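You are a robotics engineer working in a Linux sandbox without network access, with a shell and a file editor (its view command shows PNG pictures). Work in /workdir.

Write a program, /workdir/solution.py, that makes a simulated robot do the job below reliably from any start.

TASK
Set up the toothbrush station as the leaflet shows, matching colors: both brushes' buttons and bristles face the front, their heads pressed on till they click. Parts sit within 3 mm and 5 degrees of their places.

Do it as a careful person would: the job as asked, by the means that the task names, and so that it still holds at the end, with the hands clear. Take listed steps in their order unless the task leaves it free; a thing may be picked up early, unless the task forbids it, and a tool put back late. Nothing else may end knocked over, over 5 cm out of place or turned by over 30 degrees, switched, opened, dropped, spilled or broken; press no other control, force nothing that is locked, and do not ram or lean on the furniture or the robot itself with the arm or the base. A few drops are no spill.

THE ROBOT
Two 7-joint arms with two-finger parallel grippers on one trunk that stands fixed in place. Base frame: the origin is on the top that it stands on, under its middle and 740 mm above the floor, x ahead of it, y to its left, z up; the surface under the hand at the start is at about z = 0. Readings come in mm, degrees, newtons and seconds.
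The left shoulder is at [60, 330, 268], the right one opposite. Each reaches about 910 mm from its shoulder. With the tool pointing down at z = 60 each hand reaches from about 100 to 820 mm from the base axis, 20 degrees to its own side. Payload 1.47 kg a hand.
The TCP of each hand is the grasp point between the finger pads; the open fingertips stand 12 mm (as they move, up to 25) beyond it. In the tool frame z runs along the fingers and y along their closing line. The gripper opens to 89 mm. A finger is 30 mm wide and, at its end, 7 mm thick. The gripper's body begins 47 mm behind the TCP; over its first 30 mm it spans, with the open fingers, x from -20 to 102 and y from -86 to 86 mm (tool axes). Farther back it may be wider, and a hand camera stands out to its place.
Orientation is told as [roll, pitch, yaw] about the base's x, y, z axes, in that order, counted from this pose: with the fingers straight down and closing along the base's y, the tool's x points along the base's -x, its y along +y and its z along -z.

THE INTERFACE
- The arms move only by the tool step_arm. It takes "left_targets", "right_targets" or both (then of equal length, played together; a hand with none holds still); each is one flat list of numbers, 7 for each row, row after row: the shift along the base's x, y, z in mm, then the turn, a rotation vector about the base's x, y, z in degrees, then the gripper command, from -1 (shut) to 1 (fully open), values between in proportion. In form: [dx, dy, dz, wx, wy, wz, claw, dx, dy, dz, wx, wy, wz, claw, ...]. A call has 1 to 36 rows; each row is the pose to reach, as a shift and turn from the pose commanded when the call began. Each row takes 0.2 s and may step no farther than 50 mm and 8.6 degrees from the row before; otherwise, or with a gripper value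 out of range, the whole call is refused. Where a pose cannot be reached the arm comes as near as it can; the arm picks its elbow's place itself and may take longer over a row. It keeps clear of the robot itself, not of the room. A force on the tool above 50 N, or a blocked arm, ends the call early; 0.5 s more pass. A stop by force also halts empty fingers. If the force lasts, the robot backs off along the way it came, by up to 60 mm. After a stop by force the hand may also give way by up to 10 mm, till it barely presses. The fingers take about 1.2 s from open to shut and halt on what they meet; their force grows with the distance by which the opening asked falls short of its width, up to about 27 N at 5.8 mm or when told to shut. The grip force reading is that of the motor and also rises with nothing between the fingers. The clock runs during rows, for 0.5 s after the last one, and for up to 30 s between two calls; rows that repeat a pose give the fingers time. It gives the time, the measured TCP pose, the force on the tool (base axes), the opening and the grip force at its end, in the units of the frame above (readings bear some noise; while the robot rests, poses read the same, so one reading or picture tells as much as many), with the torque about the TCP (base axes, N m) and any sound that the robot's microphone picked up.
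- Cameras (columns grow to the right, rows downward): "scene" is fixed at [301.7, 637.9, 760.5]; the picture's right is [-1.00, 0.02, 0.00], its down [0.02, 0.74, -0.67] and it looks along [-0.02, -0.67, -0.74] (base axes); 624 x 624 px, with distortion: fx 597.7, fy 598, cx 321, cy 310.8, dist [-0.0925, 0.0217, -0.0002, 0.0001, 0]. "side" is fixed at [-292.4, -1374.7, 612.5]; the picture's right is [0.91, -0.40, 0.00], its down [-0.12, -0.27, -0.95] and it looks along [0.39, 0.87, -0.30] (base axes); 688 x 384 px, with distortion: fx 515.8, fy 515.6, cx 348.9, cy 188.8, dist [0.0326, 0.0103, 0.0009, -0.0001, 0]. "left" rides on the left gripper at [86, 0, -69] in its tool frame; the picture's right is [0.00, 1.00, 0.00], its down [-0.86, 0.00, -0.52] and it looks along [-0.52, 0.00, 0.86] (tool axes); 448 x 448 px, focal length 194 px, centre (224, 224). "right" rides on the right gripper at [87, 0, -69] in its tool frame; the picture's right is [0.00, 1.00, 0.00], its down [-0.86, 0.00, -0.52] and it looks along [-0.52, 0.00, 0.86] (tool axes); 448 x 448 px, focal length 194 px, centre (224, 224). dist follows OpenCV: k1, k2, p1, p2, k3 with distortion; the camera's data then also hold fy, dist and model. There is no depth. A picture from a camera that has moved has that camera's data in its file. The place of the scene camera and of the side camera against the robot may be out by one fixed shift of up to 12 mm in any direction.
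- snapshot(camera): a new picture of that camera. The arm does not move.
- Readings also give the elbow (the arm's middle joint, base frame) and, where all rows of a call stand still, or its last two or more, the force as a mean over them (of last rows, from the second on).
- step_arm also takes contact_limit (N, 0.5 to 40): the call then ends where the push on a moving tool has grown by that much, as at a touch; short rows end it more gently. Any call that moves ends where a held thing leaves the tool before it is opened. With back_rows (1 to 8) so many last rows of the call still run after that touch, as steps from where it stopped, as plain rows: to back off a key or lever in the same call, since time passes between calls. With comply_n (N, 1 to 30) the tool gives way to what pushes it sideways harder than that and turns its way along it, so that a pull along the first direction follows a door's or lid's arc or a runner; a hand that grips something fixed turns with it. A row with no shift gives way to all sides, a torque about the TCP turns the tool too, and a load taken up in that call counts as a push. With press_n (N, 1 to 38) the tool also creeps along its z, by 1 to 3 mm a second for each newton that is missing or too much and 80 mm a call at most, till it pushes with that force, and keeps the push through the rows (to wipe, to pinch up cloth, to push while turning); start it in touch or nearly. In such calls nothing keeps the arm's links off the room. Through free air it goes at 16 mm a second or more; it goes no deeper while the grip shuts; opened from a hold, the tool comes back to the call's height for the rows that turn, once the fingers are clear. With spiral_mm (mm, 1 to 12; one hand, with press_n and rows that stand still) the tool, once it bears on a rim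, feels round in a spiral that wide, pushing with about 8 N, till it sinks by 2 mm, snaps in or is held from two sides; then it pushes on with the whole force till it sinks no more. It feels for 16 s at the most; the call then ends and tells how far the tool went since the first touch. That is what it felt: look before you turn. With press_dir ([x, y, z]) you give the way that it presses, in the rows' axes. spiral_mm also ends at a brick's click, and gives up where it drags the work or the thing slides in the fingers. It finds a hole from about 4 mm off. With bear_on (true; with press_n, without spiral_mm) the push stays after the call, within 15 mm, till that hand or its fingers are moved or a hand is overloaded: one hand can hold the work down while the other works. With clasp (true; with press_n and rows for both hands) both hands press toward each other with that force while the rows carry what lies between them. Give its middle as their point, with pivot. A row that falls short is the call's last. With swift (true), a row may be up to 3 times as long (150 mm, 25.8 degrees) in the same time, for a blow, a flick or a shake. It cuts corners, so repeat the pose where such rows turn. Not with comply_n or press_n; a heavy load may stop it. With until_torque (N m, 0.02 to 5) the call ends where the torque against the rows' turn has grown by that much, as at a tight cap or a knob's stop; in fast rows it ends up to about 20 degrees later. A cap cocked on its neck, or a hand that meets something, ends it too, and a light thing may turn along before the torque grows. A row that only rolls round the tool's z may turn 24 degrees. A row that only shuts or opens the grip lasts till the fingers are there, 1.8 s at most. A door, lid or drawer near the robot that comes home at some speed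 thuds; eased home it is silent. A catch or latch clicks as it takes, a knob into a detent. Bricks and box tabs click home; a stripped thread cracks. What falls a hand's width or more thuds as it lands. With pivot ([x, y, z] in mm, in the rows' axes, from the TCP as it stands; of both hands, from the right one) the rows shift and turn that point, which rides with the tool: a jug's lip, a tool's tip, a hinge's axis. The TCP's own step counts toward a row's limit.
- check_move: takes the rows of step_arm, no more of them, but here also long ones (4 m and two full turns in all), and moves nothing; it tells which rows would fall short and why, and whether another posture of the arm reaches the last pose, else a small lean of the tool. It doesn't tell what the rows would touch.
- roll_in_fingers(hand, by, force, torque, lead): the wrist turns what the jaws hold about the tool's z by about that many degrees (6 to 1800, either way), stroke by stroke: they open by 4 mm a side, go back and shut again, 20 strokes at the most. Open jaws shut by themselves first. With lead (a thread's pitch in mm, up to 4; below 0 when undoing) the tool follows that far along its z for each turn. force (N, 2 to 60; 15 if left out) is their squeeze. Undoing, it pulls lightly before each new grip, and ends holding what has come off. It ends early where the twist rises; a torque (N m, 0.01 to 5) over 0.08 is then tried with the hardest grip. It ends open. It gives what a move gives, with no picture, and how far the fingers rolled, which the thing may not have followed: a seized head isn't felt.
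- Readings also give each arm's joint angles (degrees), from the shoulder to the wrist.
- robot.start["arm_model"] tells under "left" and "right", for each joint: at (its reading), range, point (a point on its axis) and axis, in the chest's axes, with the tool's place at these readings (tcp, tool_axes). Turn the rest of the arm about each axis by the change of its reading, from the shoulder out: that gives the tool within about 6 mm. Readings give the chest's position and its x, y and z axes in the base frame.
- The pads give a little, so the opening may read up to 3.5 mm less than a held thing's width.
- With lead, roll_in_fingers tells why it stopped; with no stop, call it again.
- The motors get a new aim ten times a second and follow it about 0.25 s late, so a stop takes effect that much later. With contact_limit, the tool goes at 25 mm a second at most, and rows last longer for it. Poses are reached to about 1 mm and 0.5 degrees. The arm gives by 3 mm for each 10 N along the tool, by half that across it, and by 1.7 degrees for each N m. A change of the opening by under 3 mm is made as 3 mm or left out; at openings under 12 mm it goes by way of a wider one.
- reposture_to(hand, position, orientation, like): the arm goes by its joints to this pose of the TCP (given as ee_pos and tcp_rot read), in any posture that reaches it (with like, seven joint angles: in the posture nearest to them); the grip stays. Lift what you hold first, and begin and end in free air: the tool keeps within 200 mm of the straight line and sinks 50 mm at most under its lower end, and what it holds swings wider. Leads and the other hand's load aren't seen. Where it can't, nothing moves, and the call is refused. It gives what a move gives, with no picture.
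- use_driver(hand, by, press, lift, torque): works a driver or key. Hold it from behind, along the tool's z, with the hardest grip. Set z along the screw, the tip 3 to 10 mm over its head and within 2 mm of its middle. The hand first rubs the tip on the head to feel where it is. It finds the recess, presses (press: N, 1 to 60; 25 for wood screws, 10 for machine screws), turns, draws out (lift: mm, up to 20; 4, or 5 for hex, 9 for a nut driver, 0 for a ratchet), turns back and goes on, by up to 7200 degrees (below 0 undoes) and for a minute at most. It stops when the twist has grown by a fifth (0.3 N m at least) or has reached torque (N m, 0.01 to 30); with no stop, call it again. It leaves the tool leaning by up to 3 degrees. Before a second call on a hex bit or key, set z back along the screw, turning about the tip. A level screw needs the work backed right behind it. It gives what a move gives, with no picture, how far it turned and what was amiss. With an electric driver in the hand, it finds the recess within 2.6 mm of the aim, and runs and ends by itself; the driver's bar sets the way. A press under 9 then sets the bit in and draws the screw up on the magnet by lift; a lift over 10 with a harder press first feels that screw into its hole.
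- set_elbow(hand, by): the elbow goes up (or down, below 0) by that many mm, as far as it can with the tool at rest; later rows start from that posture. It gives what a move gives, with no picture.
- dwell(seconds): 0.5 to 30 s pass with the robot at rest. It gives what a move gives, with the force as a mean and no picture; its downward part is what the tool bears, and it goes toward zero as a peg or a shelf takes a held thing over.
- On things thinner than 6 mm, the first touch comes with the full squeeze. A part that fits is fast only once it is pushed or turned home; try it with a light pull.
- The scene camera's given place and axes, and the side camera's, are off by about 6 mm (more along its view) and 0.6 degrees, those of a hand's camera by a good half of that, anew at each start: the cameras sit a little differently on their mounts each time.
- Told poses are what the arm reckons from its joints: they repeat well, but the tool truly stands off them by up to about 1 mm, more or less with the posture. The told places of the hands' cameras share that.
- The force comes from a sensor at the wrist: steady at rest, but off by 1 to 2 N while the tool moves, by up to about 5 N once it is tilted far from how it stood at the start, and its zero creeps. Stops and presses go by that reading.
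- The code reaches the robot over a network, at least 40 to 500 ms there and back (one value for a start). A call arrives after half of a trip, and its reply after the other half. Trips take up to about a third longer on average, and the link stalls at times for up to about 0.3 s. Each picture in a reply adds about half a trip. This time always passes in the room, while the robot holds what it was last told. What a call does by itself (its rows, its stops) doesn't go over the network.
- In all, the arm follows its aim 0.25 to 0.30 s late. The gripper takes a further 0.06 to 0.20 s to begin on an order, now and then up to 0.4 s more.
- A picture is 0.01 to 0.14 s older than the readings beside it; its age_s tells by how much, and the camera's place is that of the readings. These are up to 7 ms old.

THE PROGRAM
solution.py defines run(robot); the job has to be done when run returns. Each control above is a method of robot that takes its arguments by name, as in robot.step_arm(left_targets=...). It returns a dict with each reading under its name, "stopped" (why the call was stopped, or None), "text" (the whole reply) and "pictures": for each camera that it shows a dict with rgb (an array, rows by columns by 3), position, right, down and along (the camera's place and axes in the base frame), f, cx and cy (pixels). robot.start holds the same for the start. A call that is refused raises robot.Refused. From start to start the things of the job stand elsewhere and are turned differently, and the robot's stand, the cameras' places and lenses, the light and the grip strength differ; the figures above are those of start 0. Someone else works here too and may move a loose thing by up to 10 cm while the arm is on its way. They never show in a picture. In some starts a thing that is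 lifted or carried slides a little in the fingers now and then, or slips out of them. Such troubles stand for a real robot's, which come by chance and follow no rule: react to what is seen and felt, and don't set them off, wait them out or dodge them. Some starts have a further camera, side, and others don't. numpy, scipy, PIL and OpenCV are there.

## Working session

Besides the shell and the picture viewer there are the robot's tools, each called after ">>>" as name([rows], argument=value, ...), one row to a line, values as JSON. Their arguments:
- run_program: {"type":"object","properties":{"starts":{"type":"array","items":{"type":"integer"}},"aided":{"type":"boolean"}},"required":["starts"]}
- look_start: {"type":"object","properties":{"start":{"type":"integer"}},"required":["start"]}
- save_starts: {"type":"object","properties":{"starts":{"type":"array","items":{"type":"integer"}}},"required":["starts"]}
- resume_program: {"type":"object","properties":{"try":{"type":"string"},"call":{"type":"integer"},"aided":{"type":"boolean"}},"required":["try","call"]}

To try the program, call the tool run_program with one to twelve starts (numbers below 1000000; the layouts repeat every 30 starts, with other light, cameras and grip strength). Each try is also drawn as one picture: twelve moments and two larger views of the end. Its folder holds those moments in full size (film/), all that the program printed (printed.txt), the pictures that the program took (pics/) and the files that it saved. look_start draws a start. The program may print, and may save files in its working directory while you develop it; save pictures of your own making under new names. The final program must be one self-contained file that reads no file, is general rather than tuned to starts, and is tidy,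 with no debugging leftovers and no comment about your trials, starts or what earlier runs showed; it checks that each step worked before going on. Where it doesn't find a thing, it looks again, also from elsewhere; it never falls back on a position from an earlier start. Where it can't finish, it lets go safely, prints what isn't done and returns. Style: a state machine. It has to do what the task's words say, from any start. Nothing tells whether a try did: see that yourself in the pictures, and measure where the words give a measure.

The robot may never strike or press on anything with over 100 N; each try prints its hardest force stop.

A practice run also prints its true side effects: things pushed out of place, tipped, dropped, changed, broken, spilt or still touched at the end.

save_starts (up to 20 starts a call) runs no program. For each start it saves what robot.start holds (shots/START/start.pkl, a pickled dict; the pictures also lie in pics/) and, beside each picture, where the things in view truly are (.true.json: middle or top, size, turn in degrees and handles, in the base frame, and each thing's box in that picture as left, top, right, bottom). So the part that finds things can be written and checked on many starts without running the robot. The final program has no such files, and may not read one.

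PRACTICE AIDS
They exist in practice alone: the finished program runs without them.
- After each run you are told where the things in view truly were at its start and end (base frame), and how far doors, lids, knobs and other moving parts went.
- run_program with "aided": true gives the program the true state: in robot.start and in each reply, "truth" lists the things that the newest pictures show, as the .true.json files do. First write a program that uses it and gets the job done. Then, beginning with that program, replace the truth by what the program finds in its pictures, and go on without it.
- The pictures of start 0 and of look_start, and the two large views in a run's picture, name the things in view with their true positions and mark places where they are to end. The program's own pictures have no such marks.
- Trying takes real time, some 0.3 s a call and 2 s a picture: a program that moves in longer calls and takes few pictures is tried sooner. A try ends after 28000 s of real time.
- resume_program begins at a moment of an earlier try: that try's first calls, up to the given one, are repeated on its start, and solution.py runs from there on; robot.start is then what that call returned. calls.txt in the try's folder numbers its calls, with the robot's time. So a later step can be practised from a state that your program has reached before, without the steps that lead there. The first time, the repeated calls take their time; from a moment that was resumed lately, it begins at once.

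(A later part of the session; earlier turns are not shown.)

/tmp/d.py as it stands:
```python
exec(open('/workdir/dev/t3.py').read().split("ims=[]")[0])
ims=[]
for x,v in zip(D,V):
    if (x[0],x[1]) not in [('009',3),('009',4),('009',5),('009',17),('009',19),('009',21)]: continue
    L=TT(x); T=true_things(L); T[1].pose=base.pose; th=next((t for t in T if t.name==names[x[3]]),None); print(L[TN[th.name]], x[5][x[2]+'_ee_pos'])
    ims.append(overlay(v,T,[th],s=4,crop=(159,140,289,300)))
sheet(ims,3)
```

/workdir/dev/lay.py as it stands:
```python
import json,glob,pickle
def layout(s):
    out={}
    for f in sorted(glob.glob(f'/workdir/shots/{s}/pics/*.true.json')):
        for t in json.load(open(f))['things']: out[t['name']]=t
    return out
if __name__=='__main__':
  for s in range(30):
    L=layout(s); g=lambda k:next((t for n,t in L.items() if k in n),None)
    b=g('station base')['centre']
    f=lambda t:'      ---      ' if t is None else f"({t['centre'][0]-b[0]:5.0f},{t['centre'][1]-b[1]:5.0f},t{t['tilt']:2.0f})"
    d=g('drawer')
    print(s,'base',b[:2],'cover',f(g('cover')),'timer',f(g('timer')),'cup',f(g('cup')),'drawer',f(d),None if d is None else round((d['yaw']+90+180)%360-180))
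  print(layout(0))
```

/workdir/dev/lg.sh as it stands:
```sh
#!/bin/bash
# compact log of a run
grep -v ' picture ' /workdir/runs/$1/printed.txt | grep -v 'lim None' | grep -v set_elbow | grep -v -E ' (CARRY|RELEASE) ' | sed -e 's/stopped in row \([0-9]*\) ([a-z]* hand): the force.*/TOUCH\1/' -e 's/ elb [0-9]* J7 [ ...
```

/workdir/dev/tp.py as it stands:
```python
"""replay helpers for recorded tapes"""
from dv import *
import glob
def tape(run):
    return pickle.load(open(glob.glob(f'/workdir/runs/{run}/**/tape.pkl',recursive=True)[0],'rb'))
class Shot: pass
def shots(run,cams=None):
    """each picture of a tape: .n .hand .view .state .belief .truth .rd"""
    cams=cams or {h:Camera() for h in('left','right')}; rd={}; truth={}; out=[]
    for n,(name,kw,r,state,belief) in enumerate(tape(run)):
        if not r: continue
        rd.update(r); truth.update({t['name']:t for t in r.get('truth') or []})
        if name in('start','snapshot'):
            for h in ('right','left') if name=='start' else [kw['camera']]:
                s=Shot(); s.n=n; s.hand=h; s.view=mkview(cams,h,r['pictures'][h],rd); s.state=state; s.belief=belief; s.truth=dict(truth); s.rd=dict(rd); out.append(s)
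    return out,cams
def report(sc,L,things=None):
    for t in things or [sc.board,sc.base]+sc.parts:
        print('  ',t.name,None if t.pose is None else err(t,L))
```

```bash
cd /workdir; dev/lg.sh 019_start32 260 | head -230
```

```text
    0     1 FIND_STATION 0.6s 
        board err [-0.9  3.  -7.5] yaw 0.0 lean 0.2/0
        base err [-0.3  2.3 -2.8] yaw 0.0 lean 0.1/0
        mounts [[0.7, -2.08, -3.96, 0.05, 0.22, -0.09], [-0.75, 2.99, 0.04, -0.19, -0.05, 0.02]]
        fits base:0.81/1686 base:0.81/1686 board:0.91/1000
   41   269 SURVEY    9.3s 
        board err [-0.7  0.2 -7.5] yaw -0.0 lean 0.1/0
        base err [-0.4  0.2 -1.3] yaw -0.0 lean 0.2/0
        drawer err [-0.7  0.6 -1.8] yaw -0.0 lean 0.4/0
        sand timer err [-0.1  0.7 -0.8] lean 0.1/0
        yellow head err [-0.9 -0.1 -1.5] yaw -1.7 lean 0.2/0
        green head err [-0.7 -0.3 -1.7] yaw -0.7 lean 0.1/0
        cover err [-0.2 -0.3 -2.2] lean 0.2/0
        cup err [-1.   0.7 -0.7] lean 0.3/0
        pink handle err [-0.5  0.8 -1.1] yaw 0.1 lean 0.1/0
        blue handle err [-0.4  0.8 -1.2] yaw -0.6 lean 0.0/0
        blue head err [-1.1 -0.6 -1.5] yaw -0.2 lean 0.2/0
        pink head err [-0.9 -0.2 -1.5] yaw -0.6 lean 0.2/0
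        mounts [[-0.44, -1.58, -6.1, 0.07, 0.08, -0.08], [-2.54, 3.5, -1.35, -0.22, -0.12, 0.06]]
   41   331 CHOOSE    0.2s drawer left hold z10 pick [  0.1   0.4 180.  233.1 168.3] place [ -0.1   0.2 180.  243.9 324.4] open 32 rel 30 ASIDE
   55   357 APPROACH  0.2s drawer err [-0.6  0.2 -1.4] yaw 0.0 lean 0.5/0 
        fits drawer:0.94/1486 base:0.00/0
      #23 l rows 7 lim 6 at [205.6, 135.1, 36.4] [0.3, -0.5, 179.9] miss [ 0.7 -0.1  0.2] F [0.2, 0.1, -0.1] gap 31.6  
   61   396 GRASP     0.0s drawer err [-0.8  0.2 -1.5] yaw 0.0 lean 0.5/0 
      FORGET base
   64   414 ALIGN     0.4s drawer err [-1.  -0.6 -2.2] yaw 0.1 lean 0.3/0 | in hand [-0.4  0.3  1.2] [ 0.7  0.3 -0.2]
        fits base:0.47/617 base:0.73/39 base:0.59/67 drawer:0.81/1657 drawer:0.36/1454 drawer:0.32/1949
      #27 l rows 8 lim 6 at [235.8, -29.3, 36.8] [0.7, -0.4, 179.9] miss [ 0.2 -0.2  3.8] F [0.2, -0.4, 0.5] gap 16.0 TOUCH8
   68   422 INSERT    0.0s drawer err [-1.   0.2 -2.7] yaw 0.1 lean 0.1/0 | out -1.2
      FORGET base
      FORGET drawer
   71   432 VERIFY    0.2s drawer MISSING 
        fits base:0.36/514 base:0.47/442 base:0.40/380
   71   432 CHOOSE    0.0s 
   90   467 FIND      1.2s 
        board err [-0.7  0.2 -7.5] yaw -0.0 lean 0.1/0
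        base err [ 5.  -5.  -0.4] yaw -0.0 lean 0.0/0
        drawer err [-0.6 -0.9 -0.5] yaw -0.0 lean 0.1/0
        sand timer err [-0.1  0.7 -0.8] lean 0.1/0
        yellow head err [-0.9 -0.1 -1.5] yaw -1.7 lean 0.2/0
        green head err [-0.7 -0.3 -1.7] yaw -0.7 lean 0.1/0
        cover err [-0.2 -0.3 -2.2] lean 0.2/0
        cup err [-1.   0.7 -0.7] lean 0.3/0
        pink handle err [-0.5  0.8 -1.1] yaw 0.1 lean 0.1/0
        blue handle err [-0.4  0.8 -1.2] yaw -0.6 lean 0.0/0
        blue head err [-1.1 -0.6 -1.5] yaw -0.2 lean 0.2/0
        pink head err [-0.9 -0.2 -1.5] yaw -0.6 lean 0.2/0
        mounts [[-0.44, -1.58, -6.1, 0.07, 0.08, -0.08], [-2.54, 3.5, -1.35, -0.22, -0.12, 0.06]]
        fits drawer:0.86/2035 drawer:0.87/2035 drawer:0.72/1908 drawer:0.53/1844
   90   469 CHOOSE    0.0s drawer right hold z10 pick [  -0.1   -0.  -180.   239.7  272.2] place [  -0.     0.  -180.   227.5  324.8] open 32 rel 30 SEAT
      FORGET base
   96   476 APPROACH  0.3s drawer err [-0.1 -1.2 -0.2] yaw -0.0 lean 0.0/0 
        fits drawer:0.93/1425 base:0.49/592 base:0.05/629 base:0.19/416
      #42 r rows 7 lim 6 at [236.4, -30.1, 36.6] [0.1, 0.1, 179.8] miss [0.2 0.1 0. ] F [0.2, -0.2, 0.1] gap 32.1  
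  102   485 GRASP     0.0s drawer err [-0.2 -1.2 -0.4] yaw -0.0 lean 0.0/0 
      #45 r rows 19 lim 3.0 at [253.7, -34.6, 42.7] [0.1, 0.1, 179.8] miss [-14.6   0.3   0.1] F [-0.2, -0.4, -0.2] gap 16.0 TOUCH7
  106   495 INSERT    0.0s drawer err [ 0.2 -0.6 -1.1] yaw -0.0 lean 0.0/0 | out 77.0
  108   498 BACK_OFF  0.0s 
      FORGET base
  108   500 ALIGN     0.2s drawer err [ 4.3 -0.7 -0.4] yaw -0.0 lean 0.0/0 | in hand [ 4.4 -0.   0.1] [ 0.1 -0.1 -0.2]
        fits base:0.47/582 base:0.53/579 base:0.36/66
  108   501 REPLAN    0.0s drawer right hold z10 pick [  -0.1   -0.1 -180.2  239.5  268.6] place [  -0.1   -0.2 -180.3  229.8  337.3] open 32 rel 30 SEAT
  111   509 ALIGN     0.3s drawer err [ 4.9 -0.7 -1.1] yaw -0.2 lean 1.9/0 | in hand [ 0.1 -0.4  0.4] [-1.9  0.   0.2]
        fits base:0.60/627 drawer:0.51/1657 drawer:0.50/1679 drawer:0.42/1919
      #52 r rows 18 lim 3.0 at [254.0, -20.6, 42.9] [-2.0, 0.2, 179.9] miss [-10.8  -0.4   0.1] F [-0.4, 0.1, -0.1] gap 16.0 TOUCH9
  116   517 INSERT    0.0s drawer err [ 5.2 -0.7 -1.2] yaw -0.1 lean 0.2/2 | out 73.2
  117   520 BACK_OFF  0.0s 
      #55 r rows 16 lim 3.0 at [253.7, -20.3, 41.4] [-2.0, 0.1, 179.9] miss [-11.1  -0.2   0.4] F [-0.7, -0.2, -0.5] gap 16.0 TOUCH8
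  121   528 INSERT    0.0s drawer err [ 4.9 -0.4 -1.8] yaw -0.1 lean 0.2/2 | out 73.5
  123   531 BACK_OFF  0.0s 
      #58 r rows 17 lim 3.0 at [253.9, -20.6, 44.8] [-1.5, 0.2, 179.9] miss [-10.9  -0.3   0.2] F [-0.6, -0.2, -0.3] gap 16.0 TOUCH8
  127   540 INSERT    0.0s drawer err [ 5.1 -0.8 -1.3] yaw -0.1 lean 0.4/2 | out 73.3
  128   542 BACK_OFF  0.0s 
      #61 r rows 16 lim 3.0 at [254.0, -18.6, 42.1] [-2.0, 0.1, 179.9] miss [-10.8  -0.    0.1] F [-0.8, -0.3, 0.0] gap 16.0 TOUCH7
  132   550 INSERT    0.0s drawer err [ 5.2 -0.7 -1.1] yaw -0.1 lean 0.2/2 | out 73.2
  133   554 BACK_OFF  0.0s 
      #64 r rows 16 lim 3.0 at [254.0, -22.4, 43.8] [-2.0, 0.1, 179.9] miss [-10.8  -0.6   0.1] F [-0.7, -0.2, -0.3] gap 16.0 TOUCH8
  137   563 INSERT    0.0s drawer err [ 5.2 -0.5 -1.4] yaw -0.1 lean 0.2/2 | out 73.2
  138   566 BACK_OFF  0.0s 
      #67 r rows 16 lim 3.0 at [254.0, -21.7, 41.7] [-1.4, 0.0, -179.9] miss [-10.8   0.1  -0.2] F [-0.8, -0.6, -0.1] gap 16.0 TOUCH8
  142   576 INSERT    0.0s drawer err [ 5.1 -0.8 -1.6] yaw 0.1 lean 0.5/2 | out 73.2
  143   580 BACK_OFF  0.0s 
      #70 r rows 16 lim 3.0 at [253.8, -18.7, 44.1] [-1.9, 0.3, -180.0] miss [-11.   -0.1   0.3] F [-0.5, -0.3, -0.2] gap 16.0 TOUCH8
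  147   590 INSERT    0.0s drawer err [ 5.  -0.7 -0.9] yaw 0.0 lean 0.2/2 | out 73.4
  148   594 BACK_OFF  0.0s 
      #73 r rows 17 lim 3.0 at [253.8, -20.7, 38.7] [-1.9, 0.3, -180.0] miss [-11.   -0.6  -0.5] F [-0.5, 0.1, -0.3] gap 16.0 TOUCH7
  152   603 INSERT    0.0s drawer err [ 5.  -0.7 -1.3] yaw 0.0 lean 0.2/2 | out 73.4
  154   607 BACK_OFF  0.0s 
      #76 r rows 16 lim 3.0 at [253.8, -20.4, 46.6] [-1.8, -0.2, -180.0] miss [-11.   -0.1   0.2] F [-0.7, -0.2, -0.1] gap 16.0 TOUCH7
  157   616 INSERT    0.0s drawer err [ 4.9 -0.4 -0.9] yaw 0.0 lean 0.3/2 | out 73.4
  159   619 BACK_OFF  0.0s 
      FORGET base
  159   621 ALIGN     0.4s drawer err [ 4.5 -1.9 -0.8] yaw 0.5 lean 1.7/2 | in hand [-0.   1.3  0.7] [-3.6  0.3 -0.5]
        fits base:0.28/597 base:0.21/588 base:0.22/96 drawer:0.53/1663 drawer:0.43/1559 drawer:0.43/1559
      #80 r rows 18 lim 3.0 at [253.3, -19.1, 42.8] [-3.2, -0.1, 179.3] miss [-11.7  -0.   -0.4] F [-0.8, 0.0, -0.7] gap 16.0 TOUCH10
  164   632 INSERT    0.0s drawer err [ 4.3 -1.4 -1.7] yaw 0.9 lean 0.4/3 | out 74.1
  165   636 BACK_OFF  0.0s 
      #83 r rows 17 lim 3.0 at [253.5, -17.4, 40.4] [-3.6, -0.3, 179.3] miss [-11.5  -0.1  -0.2] F [-0.9, -0.1, -0.3] gap 16.0 TOUCH8
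  169   645 INSERT    0.0s drawer err [ 4.4 -1.6 -1.3] yaw 0.9 lean 0.1/4 | out 73.9
  170   649 BACK_OFF  0.0s 
      #86 r rows 17 lim 3.0 at [253.5, -21.4, 45.7] [-3.6, -0.3, 179.4] miss [-11.5  -0.5  -0.1] F [-1.1, -0.2, -0.1] gap 16.0 TOUCH7
  174   657 INSERT    0.0s drawer err [ 4.4 -1.5 -2. ] yaw 1.0 lean 0.1/4 | out 73.9
  175   661 BACK_OFF  0.0s 
      #89 r rows 17 lim 3.0 at [253.7, -21.1, 40.9] [-3.6, -0.3, 179.6] miss [-11.3  -0.6   0.5] F [-0.7, -0.2, -0.2] gap 16.0 TOUCH8
  179   669 INSERT    0.0s drawer err [ 4.6 -2.  -1.8] yaw 0.2 lean 0.1/4 | out 73.7
  180   672 BACK_OFF  0.0s 
      #92 r rows 17 lim 3.0 at [253.7, -18.3, 45.6] [-3.6, -0.3, 179.6] miss [-11.3  -0.7  -0.4] F [-0.8, -0.4, -0.4] gap 16.0 TOUCH8
  184   681 INSERT    0.0s drawer err [ 4.6 -2.2 -1.1] yaw 0.2 lean 0.1/4 | out 73.7
  186   685 BACK_OFF  0.0s 
      #95 r rows 16 lim 3.0 at [252.8, -18.8, 39.0] [-3.2, 0.2, 179.1] miss [-12.2  -0.1   1.2] F [0.4, -0.5, 1.0] gap 16.0 TOUCH7
  189   694 INSERT    0.0s drawer err [ 4.9 -1.3 -1.2] yaw 0.7 lean 0.5/3 | out 74.6
  191   698 BACK_OFF  0.0s 
      #98 r rows 15 lim 3.0 at [253.3, -19.8, 47.6] [-3.6, -0.3, 179.3] miss [-9.5 -0.4 -1. ] F [-0.7, -0.2, -0.2] gap 16.0 TOUCH9
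  195   711 INSERT    0.0s drawer err [ 6.4 -2.  -1.1] yaw 0.9 lean 0.1/3 | out 71.9
  196   718 BACK_OFF  0.0s 
  196   719 PUT_DOWN  0.1s drawer right hold z10 pick [   3.6    0.2 -180.8  239.9  268.5] place [   3.5    0.1 -180.6  255.   386.6] open 32 rel 30 ASIDE
  200   729 RECOVER   0.0s 
      FORGET drawer
  202   732 LOSE      0.0s 
  202   732 CHOOSE    0.0s 
      FORGET pink handle
  218   768 FIND      1.4s 
        board err [-0.7  0.2 -7.5] yaw -0.0 lean 0.1/0
        base err [ 6.1 10.6 -0.5] yaw -0.1 lean 0.0/0
        drawer err [ 0.7 -0.  -0.5] yaw -0.2 lean 0.1/0
        sand timer err [-0.1  0.7 -0.8] lean 0.1/0
        yellow head err [-0.9 -0.1 -1.5] yaw -1.7 lean 0.2/0
        green head err [-0.7 -0.3 -1.7] yaw -0.7 lean 0.1/0
        cover err [-0.2 -0.3 -2.2] lean 0.2/0
        cup err [-1.   0.7 -0.7] lean 0.3/0
        pink handle err [-136.2  -60.7   12. ] yaw -66.7 lean 152.8/0
        blue handle err [-0.4  0.8 -1.2] yaw -0.6 lean 0.0/0
        blue head err [-1.1 -0.6 -1.5] yaw -0.2 lean 0.2/0
        pink head err [-0.9 -0.2 -2.5] yaw -0.6 lean 0.2/0
        mounts [[-0.44, -1.58, -6.1, 0.07, 0.08, -0.08], [-2.54, 3.5, -1.35, -0.22, -0.12, 0.06]]
        fits pink handle:0.21/243 pink handle:0.18/219 pink handle:0.34/148 pink handle:0.18/202 pink handle:0.20/252 pink handle:0.17/270 pink handle:0.47/192 drawer:0.81/1660 drawer:0.81/1726 drawer:0.68/1372 drawer:0.47/1785 drawer:0.81/1726
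  225   783 CHOOSE    0.1s drawer left hold z10 pick [ -0.1  -0.   -1.2  58.4 190.1] place [ -0.   -0.   -0.1  62.5 317.8] open 32 rel 30 ASIDE
  230   793 APPROACH  0.2s drawer err [ 0.4  1.  -0.9] yaw 0.2 lean 0.1/0 
        fits drawer:0.95/776 base:0.67/112
      #115 l rows 7 lim 6 at [195.2, 101.5, 35.5] [0.0, 0.0, -0.7] miss [ 0.5 -0.1 -0.3] F [0.1, 0.5, 0.1] gap 32.8  
  236   807 GRASP     0.0s drawer err [ 0.5  0.9 -0.8] yaw 0.2 lean 0.1/0 
  241   823 ALIGN     0.3s drawer err [ 0.3  0.4 -1.6] yaw -0.2 lean 1.0/0 | in hand [0.2 0.  0.2] [0.8 0.2 0. ]
        fits base:0.63/17 drawer:0.73/311 drawer:0.47/215 drawer:0.45/208
      #119 l rows 8 lim 6 at [241.9, -19.4, 35.8] [0.5, -0.3, -0.2] miss [0.2 0.1 4.2] F [0.0, 0.9, 1.2] gap 16.0 TOUCH8
  245   832 INSERT    0.0s drawer err [ 0.5  0.6 -2.1] yaw -0.2 lean 0.3/0 | out -0.8
      FORGET pink handle
  248   841 VERIFY    0.4s drawer err [-0.1  0.6 -0.7] yaw -0.9 lean 0.2/0 | off [85.3 11.1  0.2  1. ] placed False
        fits base:0.76/436 drawer:0.91/784 pink handle:0.01/203 pink handle:0.01/240 pink handle:0.33/319 pink handle:0.18/257 pink handle:0.37/323 pink handle:0.11/276 pink handle:0.41/265
  248   841 CHOOSE    0.0s 
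      FORGET sand timer
  261   869 FIND      0.8s 
        board err [-0.7  0.2 -7.5] yaw -0.0 lean 0.1/0
        base err [ 1.   0.9 -0.9] yaw 0.1 lean 0.0/0
        drawer err [-0.1  0.6 -0.7] yaw -0.9 lean 0.2/0
        sand timer err [-0.7  0.3  0. ] lean 0.1/0
        yellow head err [-0.9 -0.1 -1.5] yaw -1.7 lean 0.2/0
        green head err [-0.7 -0.3 -1.7] yaw -0.7 lean 0.1/0
        cover err [-0.2 -0.3 -2.2] lean 0.2/0
        cup err [-1.   0.7 -0.7] lean 0.3/0
        pink handle err [-0.8  0.6 -0.1] yaw -0.5 lean 0.0/0
        blue handle err [-0.4  0.8 -1.2] yaw -0.6 lean 0.0/0
        blue head err [-1.1 -0.6 -2.5] yaw -0.2 lean 0.2/0
        pink head err [-0.9 -0.2 -2.5] yaw -0.6 lean 0.2/0
        mounts [[-0.44, -1.58, -6.1, 0.07, 0.08, -0.08], [-2.54, 3.5, -1.35, -0.22, -0.12, 0.06]]
        fits sand timer:0.00/0 sand timer:0.17/79 sand timer:0.00/0 sand timer:0.18/167 sand timer:0.00/0 sand timer:0.00/0 sand timer:0.00/0 pink handle:0.87/635 pink handle:0.90/631 pink handle:0.87/634 pink handle:0.90/631 sand timer:0.86/379 sand timer:0.8
  268   884 CHOOSE    0.2s drawer right hold z10 pick [ -0.2  -0.   -0.9  60.9 285.5] place [  0.    0.    0.1  59.5 273. ] open 32 rel 30 ASIDE
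  273   899 APPROACH  0.2s drawer err [-0.  -0.9 -1. ] yaw -1.0 lean 0.2/0 
        fits drawer:0.87/776 base:0.79/457
      #134 r rows 7 lim 6 at [241.5, -20.6, 35.6] [-0.1, 0.0, -1.2] miss [ 0.2 -0.5 -0.1] F [0.2, 0.0, -0.1] gap 32.8  
  279   912 GRASP     0.0s drawer err [-0.1 -1.3 -1. ] yaw 0.0 lean 0.2/0 
  282   920 ALIGN     0.3s drawer err [ 0.6 -1.1 -1.8] yaw -0.1 lean 0.5/0 | in hand [-0.4 -0.4  0.8] [-0.2 -0.3 -0.2]
        fits base:0.39/6 drawer:0.66/306 drawer:0.44/274 drawer:0.33/212
      #138 r rows 8 lim 6 at [236.4, -29.2, 35.5] [-0.1, 0.1, -0.1] miss [ 0.2 -0.4  3.6] F [0.3, 0.0, 1.1] gap 16.0 TOUCH8
  285   929 INSERT    0.0s drawer err [ 0.5 -1.5 -2.9] yaw 0.1 lean 0.2/0 | out -1.4
  288   939 VERIFY    0.2s drawer err [ 0.3 -1.3 -0.9] yaw -0.0 lean 0.1/0 | off [89.3  5.   0.2  0.1] placed False
        fits base:0.79/474 drawer:0.90/766
  288   941 CHOOSE    0.0s drawer right hold z10 pick [  0.   -0.1  -0.   59.7 272.7] place [ -0.1   0.    0.1  48.3 324.9] open 32 rel 30 SEAT
  292   947 APPROACH  0.2s drawer err [ 0.8 -1.1 -0.7] yaw 0.3 lean 0.0/0 
        fits drawer:0.88/772 base:0.80/494
      #146 r rows 7 lim 6 at [236.2, -28.1, 52.1] [0.3, -0.1, 0.3] miss [-0.9  1.3 16.1] F [0.5, 0.6, 1.4] gap 30.8 TOUCH5
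      FORGET drawer
  299   965 GRASP     0.0s drawer MISSING 
  299   965 CHOOSE    0.0s 
  311   990 FIND      1.2s 
        board err [-0.7  0.2 -8.5] yaw -0.0 lean 0.1/0
        base err [ 0.5 -1.2 -1. ] yaw 0.1 lean 0.1/0
        drawer err [ 0.2 -1.  -0.7] yaw -0.2 lean 0.1/0
        sand timer err [-0.7  0.3  0. ] lean 0.1/0
        yellow head err [-0.9 -0.1 -2.5] yaw -1.7 lean 0.2/0
        green head err [-0.7 -0.3 -2.7] yaw -0.7 lean 0.1/0
        cover err [-0.2 -0.3 -3.2] lean 0.2/0
        cup err [-1.   0.7 -0.7] lean 0.3/0
        pink handle err [-0.8  0.6 -0.1] yaw -0.5 lean 0.0/0
        blue handle err [-0.4  0.8 -1.2] yaw -0.6 lean 0.0/0
        blue head err [-1.1 -0.6 -2.5] yaw -0.2 lean 0.2/0
        pink head err [-0.9 -0.2 -2.5] yaw -0.6 lean 0.2/0
        mounts [[-0.44, -1.58, -6.1, 0.07, 0.08, -0.08], [-2.54, 3.5, -1.35, -0.22, -0.12, 0.06]]
        fits drawer:0.87/2272 drawer:0.87/2273 drawer:0.71/2071 drawer:0.78/2269 drawer:0.87/2273
  318  1003 CHOOSE    0.1s drawer left hold z10 pick [ -0.1   0.  180.8 244.3 257.5] place [ -0.1   0.  180.1 244.1 326. ] open 32 rel 30 ASIDE
  324  1016 APPROACH  0.1s drawer err [-0.7 -0.3 -0.6] yaw -0.2 lean 0.3/0 
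        fits drawer:0.94/1490 base:0.00/0
      #160 l rows 7 lim 6 at [208.0, 32.1, 36.0] [0.1, -0.2, -179.0] miss [ 0.4  0.  -0.3] F [0.1, 0.3, 0.1] gap 32.8  
  330  1029 GRASP     0.0s drawer err [-0.9 -0.2 -0.8] yaw -0.2 lean 0.3/0 
      FORGET base
  333  1039 ALIGN     0.4s drawer err [ 0.1 -1.7 -1.7] yaw 0.1 lean 0.5/0 | in hand [0.8 1.7 0.1] [ 0.4 -0.1 -0. ]
        fits base:0.46/611 base:0.28/66 base:0.38/73 drawer:0.80/1658 drawer:0.39/1932 drawer:0.21/1790
      #164 l rows 8 lim 6 at [235.3, -29.6, 35.7] [0.4, 0.1, -179.9] miss [ 0.1 -0.1  4.4] F [0.1, 0.6, 0.7] gap 16.0 TOUCH8
  337  1048 INSERT    0.0s drawer err [ 0.8 -1.3 -2.2] yaw 0.1 lean 0.1/0 | out -0.6
      FORGET base
      FORGET drawer
  340  1056 VERIFY    0.2s drawer MISSING 
        fits base:0.49/493 base:0.43/444 base:0.59/680
  340  1056 CHOOSE    0.0s 
  360  1096 FIND      1.1s 
        board err [-0.7  0.2 -7.5] yaw -0.0 lean 0.1/0
        base err [ 5.4 38.7 -0.5] yaw -0.0 lean 0.0/0
        drawer err [ 0.3 -0.5 -0.6] yaw 0.1 lean 0.2/0
        sand timer err [-0.7  0.3  0. ] lean 0.1/0
        yellow head err [-0.9 -0.1 -1.5] yaw -1.7 lean 0.2/0
        green head err [-0.7 -0.3 -1.7] yaw -0.7 lean 0.1/0
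        cover err [-0.2 -0.3 -2.2] lean 0.2/0
        cup err [-1.   0.7 -0.7] lean 0.3/0
        pink handle err [-0.8  0.6 -0.1] yaw -0.5 lean 0.0/0
        blue handle err [-0.4  0.8 -1.2] yaw -0.6 lean 0.0/0
        blue head err [-1.1 -0.6 -1.5] yaw -0.2 lean 0.2/0
        pink head err [-0.9 -0.2 -1.5] yaw -0.6 lean 0.2/0
        mounts [[-0.44, -1.58, -6.1, 0.07, 0.08, -0.08], [-2.54, 3.5, -1.35, -0.22, -0.12, 0.06]]
        fits drawer:0.86/2028 drawer:0.86/2093 drawer:0.73/1924 drawer:0.49/1745
  366  1108 CHOOSE    0.1s drawer left hold z10 pick [ -0.2   0.    0.1  64.1 324.7] place [ -0.    0.   -0.   60.6 293. ] open 32 rel 30 ASIDE
      FORGET base
```

```bash
cd /workdir/dev; grep picture ../runs/019_start32/printed.txt | head -30 | tr '\n' ';'; OMP_NUM_THREADS=1 python show.py 019_start32 26 30 40 x2
```

```text
      #3 picture right ;      #5 picture right ;      #7 picture right ;      #9 picture right ;      #12 picture left ;      #14 picture left ;      #16 picture left ;      #18 picture left ;      #21 picture left ;      #26 picture left ;      #30 picture left ;      #33 picture right ;      #35 picture right ;      #37 picture right ;      #40 picture right ;      #47 picture right ;      #50 picture right ;      #78 picture right ;      #105 picture right ;      #107 picture right ;      #109 picture right ;      #113 picture left ;      #118 picture left ;      #122 picture left ;      #124 picture left ;      #126 picture left ;      #128 picture left ;      #132 picture right ;      #137 picture right ;      #141 picture right ;
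```

```bash
cd /workdir/dev; cat dv.py lib.py | head -120; cat mock.py
```

```text
"""dev helpers: views from saved data, overlays, truth poses"""
import sys,time,pickle,json; sys.path.insert(0,'/workdir/dev')
from lib import *
from lay import layout
G=load(); globals().update(G)
def tool_of(rd,h):
    r=rd[h+'_tcp_rot']; return tool_pose(rd[h+'_ee_pos'],r[2],r[1],r[0])
def mkview(cams,h,pic,rd):
    return View(cams[h],pic,tool_of(rd,h),[(gripper(int(round(rd[k+'_finger_gap']))),tool_of(rd,k)) for k in('left','right')])
def start_views(s,cams):
    st=pickle.load(open(f'/workdir/shots/{s}/start.pkl','rb'))
    return [mkview(cams,h,st['pictures'][h],st) for h in('left','right')]
TN={'board':'toothbrush board','base':'toothbrush station base','drawer':'drip drawer','sand timer':'sand timer','cover':'brush head cover','cup':'upturned gargle cup','blue handle':'blue toothbrush handle','pink handle':'pink toothbrush handle',**{c+' head':c+' brush head' for c in('green','yellow','blue','pink')}}
def err(th,L,p=None):
    t=L.get(TN[th.name]); p=th.pose if p is None else p
    if t is None: return None
    c=apply(p,th.middle); dy=nearest_turn(lean_and_yaw(p)[1]-t['yaw']-90) if th.faced else 0
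    return np.r_[c-t['centre'],dy,lean(p)-t.get('tilt',0)]
def overlay(v,things,show=None,s=2,crop=None,hands=False,reach=1.5):
    im=cv2.resize(v.rgb[...,::-1].astype(np.uint8),None,fx=s,fy=s,interpolation=cv2.INTER_CUBIC)
    def dot(u,c): cv2.circle(im,tuple(np.round(((u+.5)*s-.5)*4).astype(int)),3,c,-1,cv2.LINE_AA,2)
    for th in (show or things):
        e=find_edges(v,th,things,reach)
        if e is None: continue
        for u,m,c,st in zip(v.pixels(e.points),e.miss,e.clear,e.step): dot(u,(255,200,0) if c<.4 else (0,255,0) if abs(m-v.sway[3]*st)<.9 else (0,0,255))
    if hands:
        for sol,pl in v.hands:
            for so in sol:
                loc=apply(inverse(v.pose)@pl,so.rings)
                if (loc[...,2]>10).all():
                    u=((v.pixels(loc)+.5)*s-.5).astype(np.int32); cv2.polylines(im,[np.ascontiguousarray(q) for q in list(u)+list(u.transpose(1,0,2))],True,(0,255,255),1)
    if crop is not None: im=im[crop[1]*s:crop[3]*s,crop[0]*s:crop[2]*s]
    return np.ascontiguousarray(im[::-1,::-1])
def sheet(ims,cols=3,out='/tmp/m.png'):
    ims=list(ims)
    while len(ims)%cols: ims.append(np.zeros_like(ims[0]))
    cv2.imwrite(out,np.vstack([np.hstack(ims[i:i+cols]) for i in range(0,len(ims),cols)]))
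np.set_printoptions(precision=1,suppress=True,linewidth=200)
def true_things(L):
    board=make_board(); base=make_base(); parts=make_parts(base); out=[]
    for th in [board,base]+parts:
        t=L.get(TN[th.name])
        if t is None or (t.get('tilt',0)>3 and th.name!='drawer'): continue
        R=spin(Z,t['yaw']+90); th.pose=pose(np.array(t['centre'])-apply(R,th.middle))@R
        if th is board: th.pose[2,3]=8
        out.append(th)
    return out
import sys,pickle,glob,json,os
def source(mods='abcdefg'):
    return ''.join(open(f).read() for f in sorted(glob.glob('/workdir/src/[%s]_*.py'%mods)))
def load(mods='abcdefg'):
    g={}; src=source(mods); f='/tmp/sol_%s_%d.py'%(mods,os.getpid()%4)
    open(f,'w').write(src)
    exec(compile(src,f,'exec'),g); return g
"""offline stand-in for the robot: python mock.py START [flags m,s,d,b] [seed]"""
from dv import *
import copy
class Refused(Exception): pass
CAP={'drawer':1.7,'sand timer':1.1,'cover':3,'cup':2,'head':2.1,'handle':2}
PLAY={'drawer':1.6,'sand timer':.9,'cover':2.7,'cup':1,'head':.8,'handle':1.2}
def kind(t): return t.name if t.name in CAP else t.name.split()[-1]
MT=np.eye(4); MT[:3,:3]=np.array([[0,1,0],[-.857,0,-.515],[-.515,0,.857]]).T; MT[:3,:3]=Rotation.from_matrix(MT[:3,:3]).as_matrix(); MT[:3,3]=(86,0,-69)
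uu,vv=np.meshgrid(np.arange(448),np.arange(448)); RAYS=unit(np.stack([(uu-223.5)/194,(vv-223.5)/194,np.ones_like(uu,float)],-1))
def rgb_of(m):
    l,a,b=PALETTE[MATERIALS.index(m)] if m not in('hidden','lit') else (-1.8,.13,.13) if m=='hidden' else (.5,.135,.08); a+=-.15; b+=-.19; g=np.log(150)+l-(a+b)/3
    return np.exp([g+a,g,g+b])-10
class Mock:
    Refused=Refused
    def __init__(s,start,flags='',seed=0,verbose=False):
        s.rng=np.random.default_rng(start*100+seed); s.flags=flags; s.v=verbose; s.t=0; s.pics=0; s.log=[]; s.ncalls=0; s.spent=0; s.order=[]
        st=pickle.load(open(f'/workdir/shots/{start}/start.pkl','rb')); s.st=st; L=layout(start)
        s.W=Scene(); W=s.W
        for th in [W.board,W.base]+W.parts:
            t=L[TN[th.name]]; R=spin(Z,t['yaw']+90); tilt=t.get('tilt',0)
            if tilt>3: R=(spin(Y,-tilt) if tilt<45 else spin(Z,s.rng.uniform(0,360))@spin(Y,90))@R
            th.pose=pose(np.array(t['centre'])-apply(R,th.middle))@R
            if th is W.board: th.pose[2,3]=8
            elif tilt<=3: th.pose[2,3]=8.6
            elif tilt>45: th.pose[2,3]+=-apply(th.pose,th.corners)[:,2].min()
            else: th.pose[2,3]+=.3-apply(th.pose,th.corners)[:,2].min()
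        W.walls=make_walls(W.board); s.P=Planner(W,[],None)
        s.cmd={h:tool_of(st,h) for h in('left','right')}; s.at=dict(s.cmd); s.gap={h:88.8 for h in s.cmd}; s.held={h:None for h in s.cmd}
        s.mount={h:pose(s.rng.normal(0,1,3)*(2,2,5),s.rng.normal(0,.3,3)) for h in s.cmd}
        s.arm={h:Arm(None,st,h,1 if h=='left' else -1) for h in s.cmd}; s.moved=set(); s.fate={}
        s.start=s.readings(); s.start['arm_model']=st['arm_model']; s.start['pictures']={h:s.render(h) for h in s.cmd}
    def note(s,*a):
        m=' '.join(map(str,a))
        if not s.log or s.log[-1]!=m:
            s.log.append(m)
            if s.v: print('      MOCK',m)
    def readings(s,**k):
        r=dict(stopped=None,text='',time_s=s.t); r['chest position']=[0,0,268]
        for h,p in s.at.items():
            r[h+'_ee_pos']=list(np.round(p[:3,3],1)); r[h+'_tcp_rot']=list(np.round(Rotation.from_matrix((p@DOWN)[:3,:3]).as_euler('xyz',degrees=True),1))
            r[h+'_finger_gap']=s.gap[h]; r[h+'_joint angles']=[0]*6+[s.arm[h].posture(p)[2]-180]; r[h+'_elbow']=[0,0,500]; r[h+'_contact_force']=[0,0,0]
        r.update(k); return r
    def render(s,h):
        told=s.at[h]@MT; eye=pose(s.rng.normal(0,.3,3))@told@s.mount[h]
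        img=np.ones((448,448,3))*rgb_of('table'); dep=np.full((448,448),np.inf); items=[]
        for k in s.at: items+=[(so,s.at[k]) for so in gripper(round(s.gap[k]))[:-1]]
        for t in s.W.known(): items+=[(so,t.pose) for so in t.solids]
        items.sort(key=lambda x:x[0].material in('glass','lid'))
        for so,pl in items:
            loc=inverse(pl)@eye; c=apply(inverse(loc),so.corners)
            if (c[:,2]<5).all(): continue
            if (c[:,2]>5).all():
                u=223.5+194*c[:,:2]/c[:,2:]; lo=np.clip(np.floor(u.min(0)).astype(int),0,448); hi=np.clip(np.ceil(u.max(0)).astype(int)+1,0,448)
            else: lo,hi=(0,0),(448,448)
            sl=(slice(lo[1],hi[1]),slice(lo[0],hi[0])); r=RAYS[sl]
            if not r.size: continue
            rays=r.reshape(-1,3)@loc[:3,:3].T; d=so.hit(loc[:3,3],rays); ok=d<dep[sl].ravel()
            if not ok.any(): continue
            pts=loc[:3,3]+rays[ok]*d[ok,None]; n=so.normals[(pts@so.normals.T-so.offsets).argmax(1)]@pl[:3,:3].T
            col=(rgb_of(so.material)+10)*(.66+.34*(n@unit(np.array([-.3,.2,1]))))[:,None]-10; ok=ok.reshape(r.shape[:2])
            if so.material=='glass': col=.3*img[sl][ok]+.7*col
            img[sl][ok]=col; dep[sl][ok]=d.reshape(ok.shape)[ok]
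        img=cv2.GaussianBlur(img,(0,0),.8)+s.rng.normal(0,1.5,img.shape)
        return dict(rgb=np.clip(img,0,255).astype(np.uint8),position=told[:3,3],right=told[:3,0],down=told[:3,1],along=told[:3,2],f=194,cx=224,cy=224)
    def snapshot(s,camera):
        t0=time.process_time(); s.pics+=1; s.t+=.4; r=dict(pictures={camera:s.render(camera)}); s.spent+=time.process_time()-t0; return r
    def rows(s,kw):
        h='left' if 'left_targets' in kw else 'right'; a=np.array(kw[h+'_targets']).reshape(-1,7)
        if not 1<=len(a)<=36: s.note('REFUSED rows',len(a)); raise Refused()
        out=[]
        for r in a:
            p=pose(turn=r[3:6])@s.cmd[h]; p[:3,3]=s.cmd[h][:3,3]+r[:3]; out.append(p)
        return h,a,out
    def ok(s,h,p): return 138<s.arm[h].posture(p)[3]<645
    def check_move(s,**kw):
        h,a,rows=s.rows(kw); s.t+=.3
        bad=[i+1 for i,p in enumerate(rows) if not s.ok(h,p)]
        return dict(text='every row is in reach' if not bad else 'hand would fall short: row %d'%bad[0])
    def set_elbow(s,**k): return s.readings()
    def contact(s,h,tool,limit):
        W=s.W; part=s.held[h] and s.held[h][0]; skip=[part]
        if part:
            pl=tool@s.held[h][1]; off=W.offset(part,pl); k=kind(part)
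            if k=='drawer':
                loc=inverse(raised(W.seat_pose(part),1.8))@pl; tip=apply(loc,(72.4,0,0)); off=off._replace(beside=max(abs(tip[1]),abs(tip[2])))
            if off.beside<9 and off.short<(part.seat.length+4 if k=='drawer' else part.seat.hover) and off.lean<12:
                skip+=[W.base,part.seat.on]+([p for p in W.parts if p.placed and kind(p)=='head'] if k=='cover' else [])
                if off.short<part.seat.length:
                    if off.beside>CAP[k] and not s.inside: return 'rim %s %.1f'%(part.name,off.beside)
                    s.inside=True
                    if part.clicks and not part.clicked and off.short<12:
                        if (limit or 50)<12: return 'friction'
                        if off.short<2: part.clicked=True; s.heard='snap'
                    if off.short<0: return 'seat'
                else: s.inside=False
            else:
                pts=apply(pl,part.corners); low=pts[pts[:,2].argmin()]
                if low[2]<W.floor(low)-.6: return 'floor'
            for o in W.known(W.board,*skip):
                if np.linalg.norm(o.centre-apply(pl,part.middle))<250:
                    c=apply(inverse(pl)@o.pose,o.cloud()); c=c[((c>part.low)&(c<part.high)).all(1)]
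                    if len(c) and min(so.room(c).min() for so in part.solids)<-.8: return 'held %s hits %s'%(part.name,o.name)
        sh=bare_hand(round(s.gap[h]))
        for o in W.known(W.board,part):
            if np.linalg.norm(o.centre-tool[:3,3])<330 and sh.clearance([tool],apply(o.pose,o.cloud()),enough=-99)<-.3: return 'hand hits '+o.name
        if sh.clearance([tool],np.zeros((0,3)),W.walls,-99)<-.3: return 'hand hits wall'
    inside=False
    def drop(s,part,far):
        W=s.W; c=part.centre
        for k in range(300):
            R=spin(Z,s.rng.uniform(0,360))@spin(Y,0 if kind(part)=='drawer' else 90)@spin(Z,s.rng.choice([90,180,270]) if part.faced else 0)
            q=c+s.rng.normal(0,far+k/3,3); part.pose=pose(q-apply(R,part.middle))@R; part.pose[2,3]+=8-apply(part.pose,part.corners)[:,2].min()
            if s.free(part): return
    def free(s,part,room=6):
        W=s.W
        if (abs(apply(inverse(W.board.pose),part.centre)[:2])>BOARD_HALF-20).any(): return False
        return Shape(0,part,SAME,hand=False).clearance([part.pose],s.P.cloud(W.known(part)))>room
    def fingers(s,h,want):
        W=s.W; tool=s.at[h]
        if s.held[h]:
            if want>s.gap[h]:
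                part=s.held[h][0]; s.held[h]=None; s.gap[h]=want; off=W.offset(part,part.pose)
                if s.inside:
                    S=W.seat_pose(part); loc=inverse(S)@part.pose; lat=loc[:3,3]+off.short*part.seat.way; lat*=min(1,PLAY[kind(part)]/max(np.linalg.norm(lat),1e-6))
                    if kind(part)=='drawer': part.pose=S@pose((-max(0,off.short),lat[1],0))
                    else: part.pose=S@pose(lat+Z*(12 if part.clicks and not part.clicked else 0),Z*lean_and_yaw(loc)[1])
                    part.placed=True; s.order.append(part.name)
                else:
                    low=apply(part.pose,part.corners)[:,2].min()-W.floor(part.centre)
                    if low<5 and lean(part.pose)<8: part.pose=upright(part.pose); part.pose[2,3]=W.floor(part.centre)+.6; s.note('set down',part.name)
                    elif low<5 and lean(part.pose)>70: part.pose[2,3]-=low; s.note('laid down',part.name)
                    else: s.note('DROPPED by release',part.name,low); s.drop(part,20)
                s.inside=False
            return
        if want<s.gap[h]:
            tip=tip_reach(max(want,20))
            for p in W.parts:
                c=apply(inverse(tool)@p.pose,np.vstack([p.cloud()]+[so.points for so in p.solids])); c=c[(abs(c[:,0])<15)&(abs(c[:,1])<s.gap[h]/2+1)&(c[:,2]<tip)&(c[:,2]>tip-38)]
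                if len(c)>3 and np.ptp(c[:,1])>want:
                    rel=inverse(tool)@p.pose
                    ax=int(kind(p)=='drawer')
                    if kind(p) in('head','drawer') and abs(rel[1,ax])>.985 and np.ptp(c[:,1])<20 and (kind(p)=='drawer' or apply(inverse(rel),c)[:,2].min()>50):
                        m=c.mean(0); rel=pose(m)@pose(turn=np.degrees(np.cross(rel[:3,ax],Y*np.sign(rel[1,ax]))))@pose(-m)@rel; w=14.1 if kind(p)=='head' else 16
                        rel=pose(-Y*apply(rel,p.holds[0].at)[1])@rel
                    else: w=np.ptp(c[:,1]); rel=pose(-Y*(c[:,1].max()+c[:,1].min())/2)@rel
                    s.held[h]=[p,rel]; s.gap[h]=w; p.pose=tool@rel; s.inside=p.placed; p.placed=False; s.grab=tool[:3,3].copy(); s.grabpt=c.mean(0)
                    s.fate=dict(slide='s' in s.flags and s.rng.random()<.4,drop='d' in s.flags and s.rng.random()<.2,at=s.rng.uniform(40,200)); return
        s.gap[h]=want
    def disturb(s,h):
        W=s.W; tool=s.at[h]
        if s.held[h]:
            part,rel=s.held[h]
            if np.linalg.norm(tool[:3,3]-s.grab)>s.fate['at']:
                if s.fate.pop('slide',0):
                    d=inverse(tool)[:3,:3]@(-Z*s.rng.uniform(2,6)); d[1]=0; d[0]+=s.rng.normal(0,1.5); a=s.rng.normal(0,3)
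                    s.held[h][1]=pose(s.grabpt+d,Y*a)@pose(-s.grabpt)@rel; s.note('slide',part.name,d,round(a,1))
                if s.fate.pop('drop',0):
                    s.held[h]=None; s.gap[h]=0; s.drop(part,25); s.note('slip',part.name,part.centre); return True
        elif 'm' in s.flags and s.pics>=8:
            part=next((p for p in W.parts if not p.placed),None)
            if part and part not in s.moved and np.linalg.norm(part.centre-tool[:3,3])<s.rng.uniform(130,220):
                s.moved.add(part)
                if s.rng.random()<.4:
                    th=W.base if 'b' in s.flags and s.rng.random()<.4 else part; p0=th.pose
                    for k in range(60):
                        a=s.rng.uniform(0,6.3); th.pose=pose(s.rng.uniform(20,100)*np.array([np.cos(a),np.sin(a),0]))@p0@spin(Z,s.rng.normal(0,25 if th is part else 4))
                        if th is W.base:
                            if Shape(0,th,SAME,hand=False).clearance([th.pose],s.P.cloud([p for p in W.parts if not p.placed]))>15 and abs(th.centre[0]-W.board.centre[0]-20)<40: W.carry_along(p0); s.note('moved base',th.centre); break
                        elif lean(p0)<1 and s.free(part,12): s.note('moved',part.name,part.centre); break
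                    else: th.pose=p0
    def step_arm(s,contact_limit=None,**kw):
        t0=time.process_time(); r=s._step(contact_limit,kw); s.spent+=time.process_time()-t0; return r
    def _step(s,limit,kw):
        h,a,rows=s.rows(kw); s.ncalls+=1; s.heard=None; stop=None; s.t+=.8
        d=np.diff(np.vstack([np.zeros(6),a[:,:6]]),axis=0)
        if np.linalg.norm(d[:,:3],axis=1).max()>50 or max(angle_between(p,q) for p,q in zip([s.cmd[h]]+rows,rows))>8.6 or abs(a[:,6]).max()>1: s.note('REFUSED step'); raise Refused()
        want=(a[0,6]+1)*44.4
        if abs(want-s.gap[h])>1 and not(s.held[h] and want<s.gap[h]): s.fingers(h,want); s.t+=.5
        noise=pose(s.rng.normal(0,.33,3)) if abs(d).max()>.01 else s.at[h]@inverse(s.cmd[h])
        for row in rows:
            p0=s.cmd[h]; dist=distance(p0,row); s.t+=max(.2,dist/25 if limit else 0)
            if not s.ok(h,row): s.note('FELL SHORT',row[:3,3]); break
            w0,w1=s.arm[h].posture(p0)[2],s.arm[h].posture(row)[2]
            if abs(w0-w1)>180: s.note('WINDING',round(w0),round(w1))
            n=int(max(dist,2*angle_between(p0,row))/(.7 if limit else 12))+1
            for i in range(n):
                p=blend(p0,row,(i+1)/n); c=s.contact(h,noise@p,limit) if dist>.01 else None
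                if c and limit and not s.contact(h,s.at[h],limit): stop=c; break
                if c and not limit and c not in('seat','friction'): s.note('COLLISION',c)
                s.cmd[h]=p; s.at[h]=noise@p
                if s.held[h]: s.held[h][0].pose=s.at[h]@s.held[h][1]
            if stop:
                if stop not in('seat','friction','floor'): s.note('touch',stop)
                break
            if s.disturb(h): stop='the held thing left'; break
        k=dict(stopped=stop)
        if s.heard: k['heard']=s.heard
        return s.readings(**k)
    def verdict(s):
        W=s.W; bad=[]
        for p in W.parts:
            o=W.offset(p,p.pose)
            if max(abs(o.short),o.beside)>3 or max(o.lean,o.spun)>5 or p.clicks and not p.clicked: bad.append((p.name,np.array(o)))
        return bad
def trace(job,mock=None,verbose=True):
    def wrap(name):
        f=getattr(job,name)
        def g():
            t0=time.process_time(); sp=mock.spent
            try: return f()
            finally:
                p=job.plan; dt=time.process_time()-t0-(mock.spent-sp); x=''
                if name=='choose' and p:
                    t=p.part.pose@p.grip if p.part.pose is not None else SAME; e=p.goal.pose@spin(Z,p.spin)@p.grip
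                    x=f'{p.part.name} {p.arm.name} hold z{p.hold.at[2]} pick {np.r_[p.arm.posture(t)[0][:2],p.arm.posture(t)[1:]]} place {np.r_[p.arm.posture(e)[0][:2],p.arm.posture(e)[1:]]} open {p.opening} rel {p.release} {"SEAT" if p.goal.length else "ASIDE"}'
                if name in('survey','find'):
                    x=' '.join(f'{a.name}:{"--" if a.pose is None else np.round(np.linalg.norm(a.centre-b.centre),1)}' for a,b in zip([job.scene.base]+job.scene.parts,[mock.W.base]+mock.W.parts))
                if verbose: print(f'{mock.t:5.0f} {name:9s} {dt:4.1f}s',x)
        g.__name__=name; return g
    for n in 'find_station survey find choose approach grasp carry align replan put_down insert back_off press release verify lose recover give_up inspect finish'.split(): setattr(job,n,wrap(n))
if __name__=='__main__':
    starts=eval(sys.argv[1]); one=isinstance(starts,int); flags=sys.argv[2] if len(sys.argv)>2 else ''; seed=int(sys.argv[3]) if len(sys.argv)>3 else 0
    for st in [starts] if one else starts:
        t0=time.process_time(); m=Mock(st,flags,seed,one); job=Job(m); trace(job,m,one)
        try: job.run()
        except Exception:
            import traceback; traceback.print_exc()
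        print('START',st,flags,seed,'BAD' if m.verdict() else 'ok',m.verdict(),'sim %.0f pics %d calls %d cpu %.0f'%(m.t,m.pics,m.ncalls,time.process_time()-t0-m.spent),'' if one else m.log,flush=True)
```

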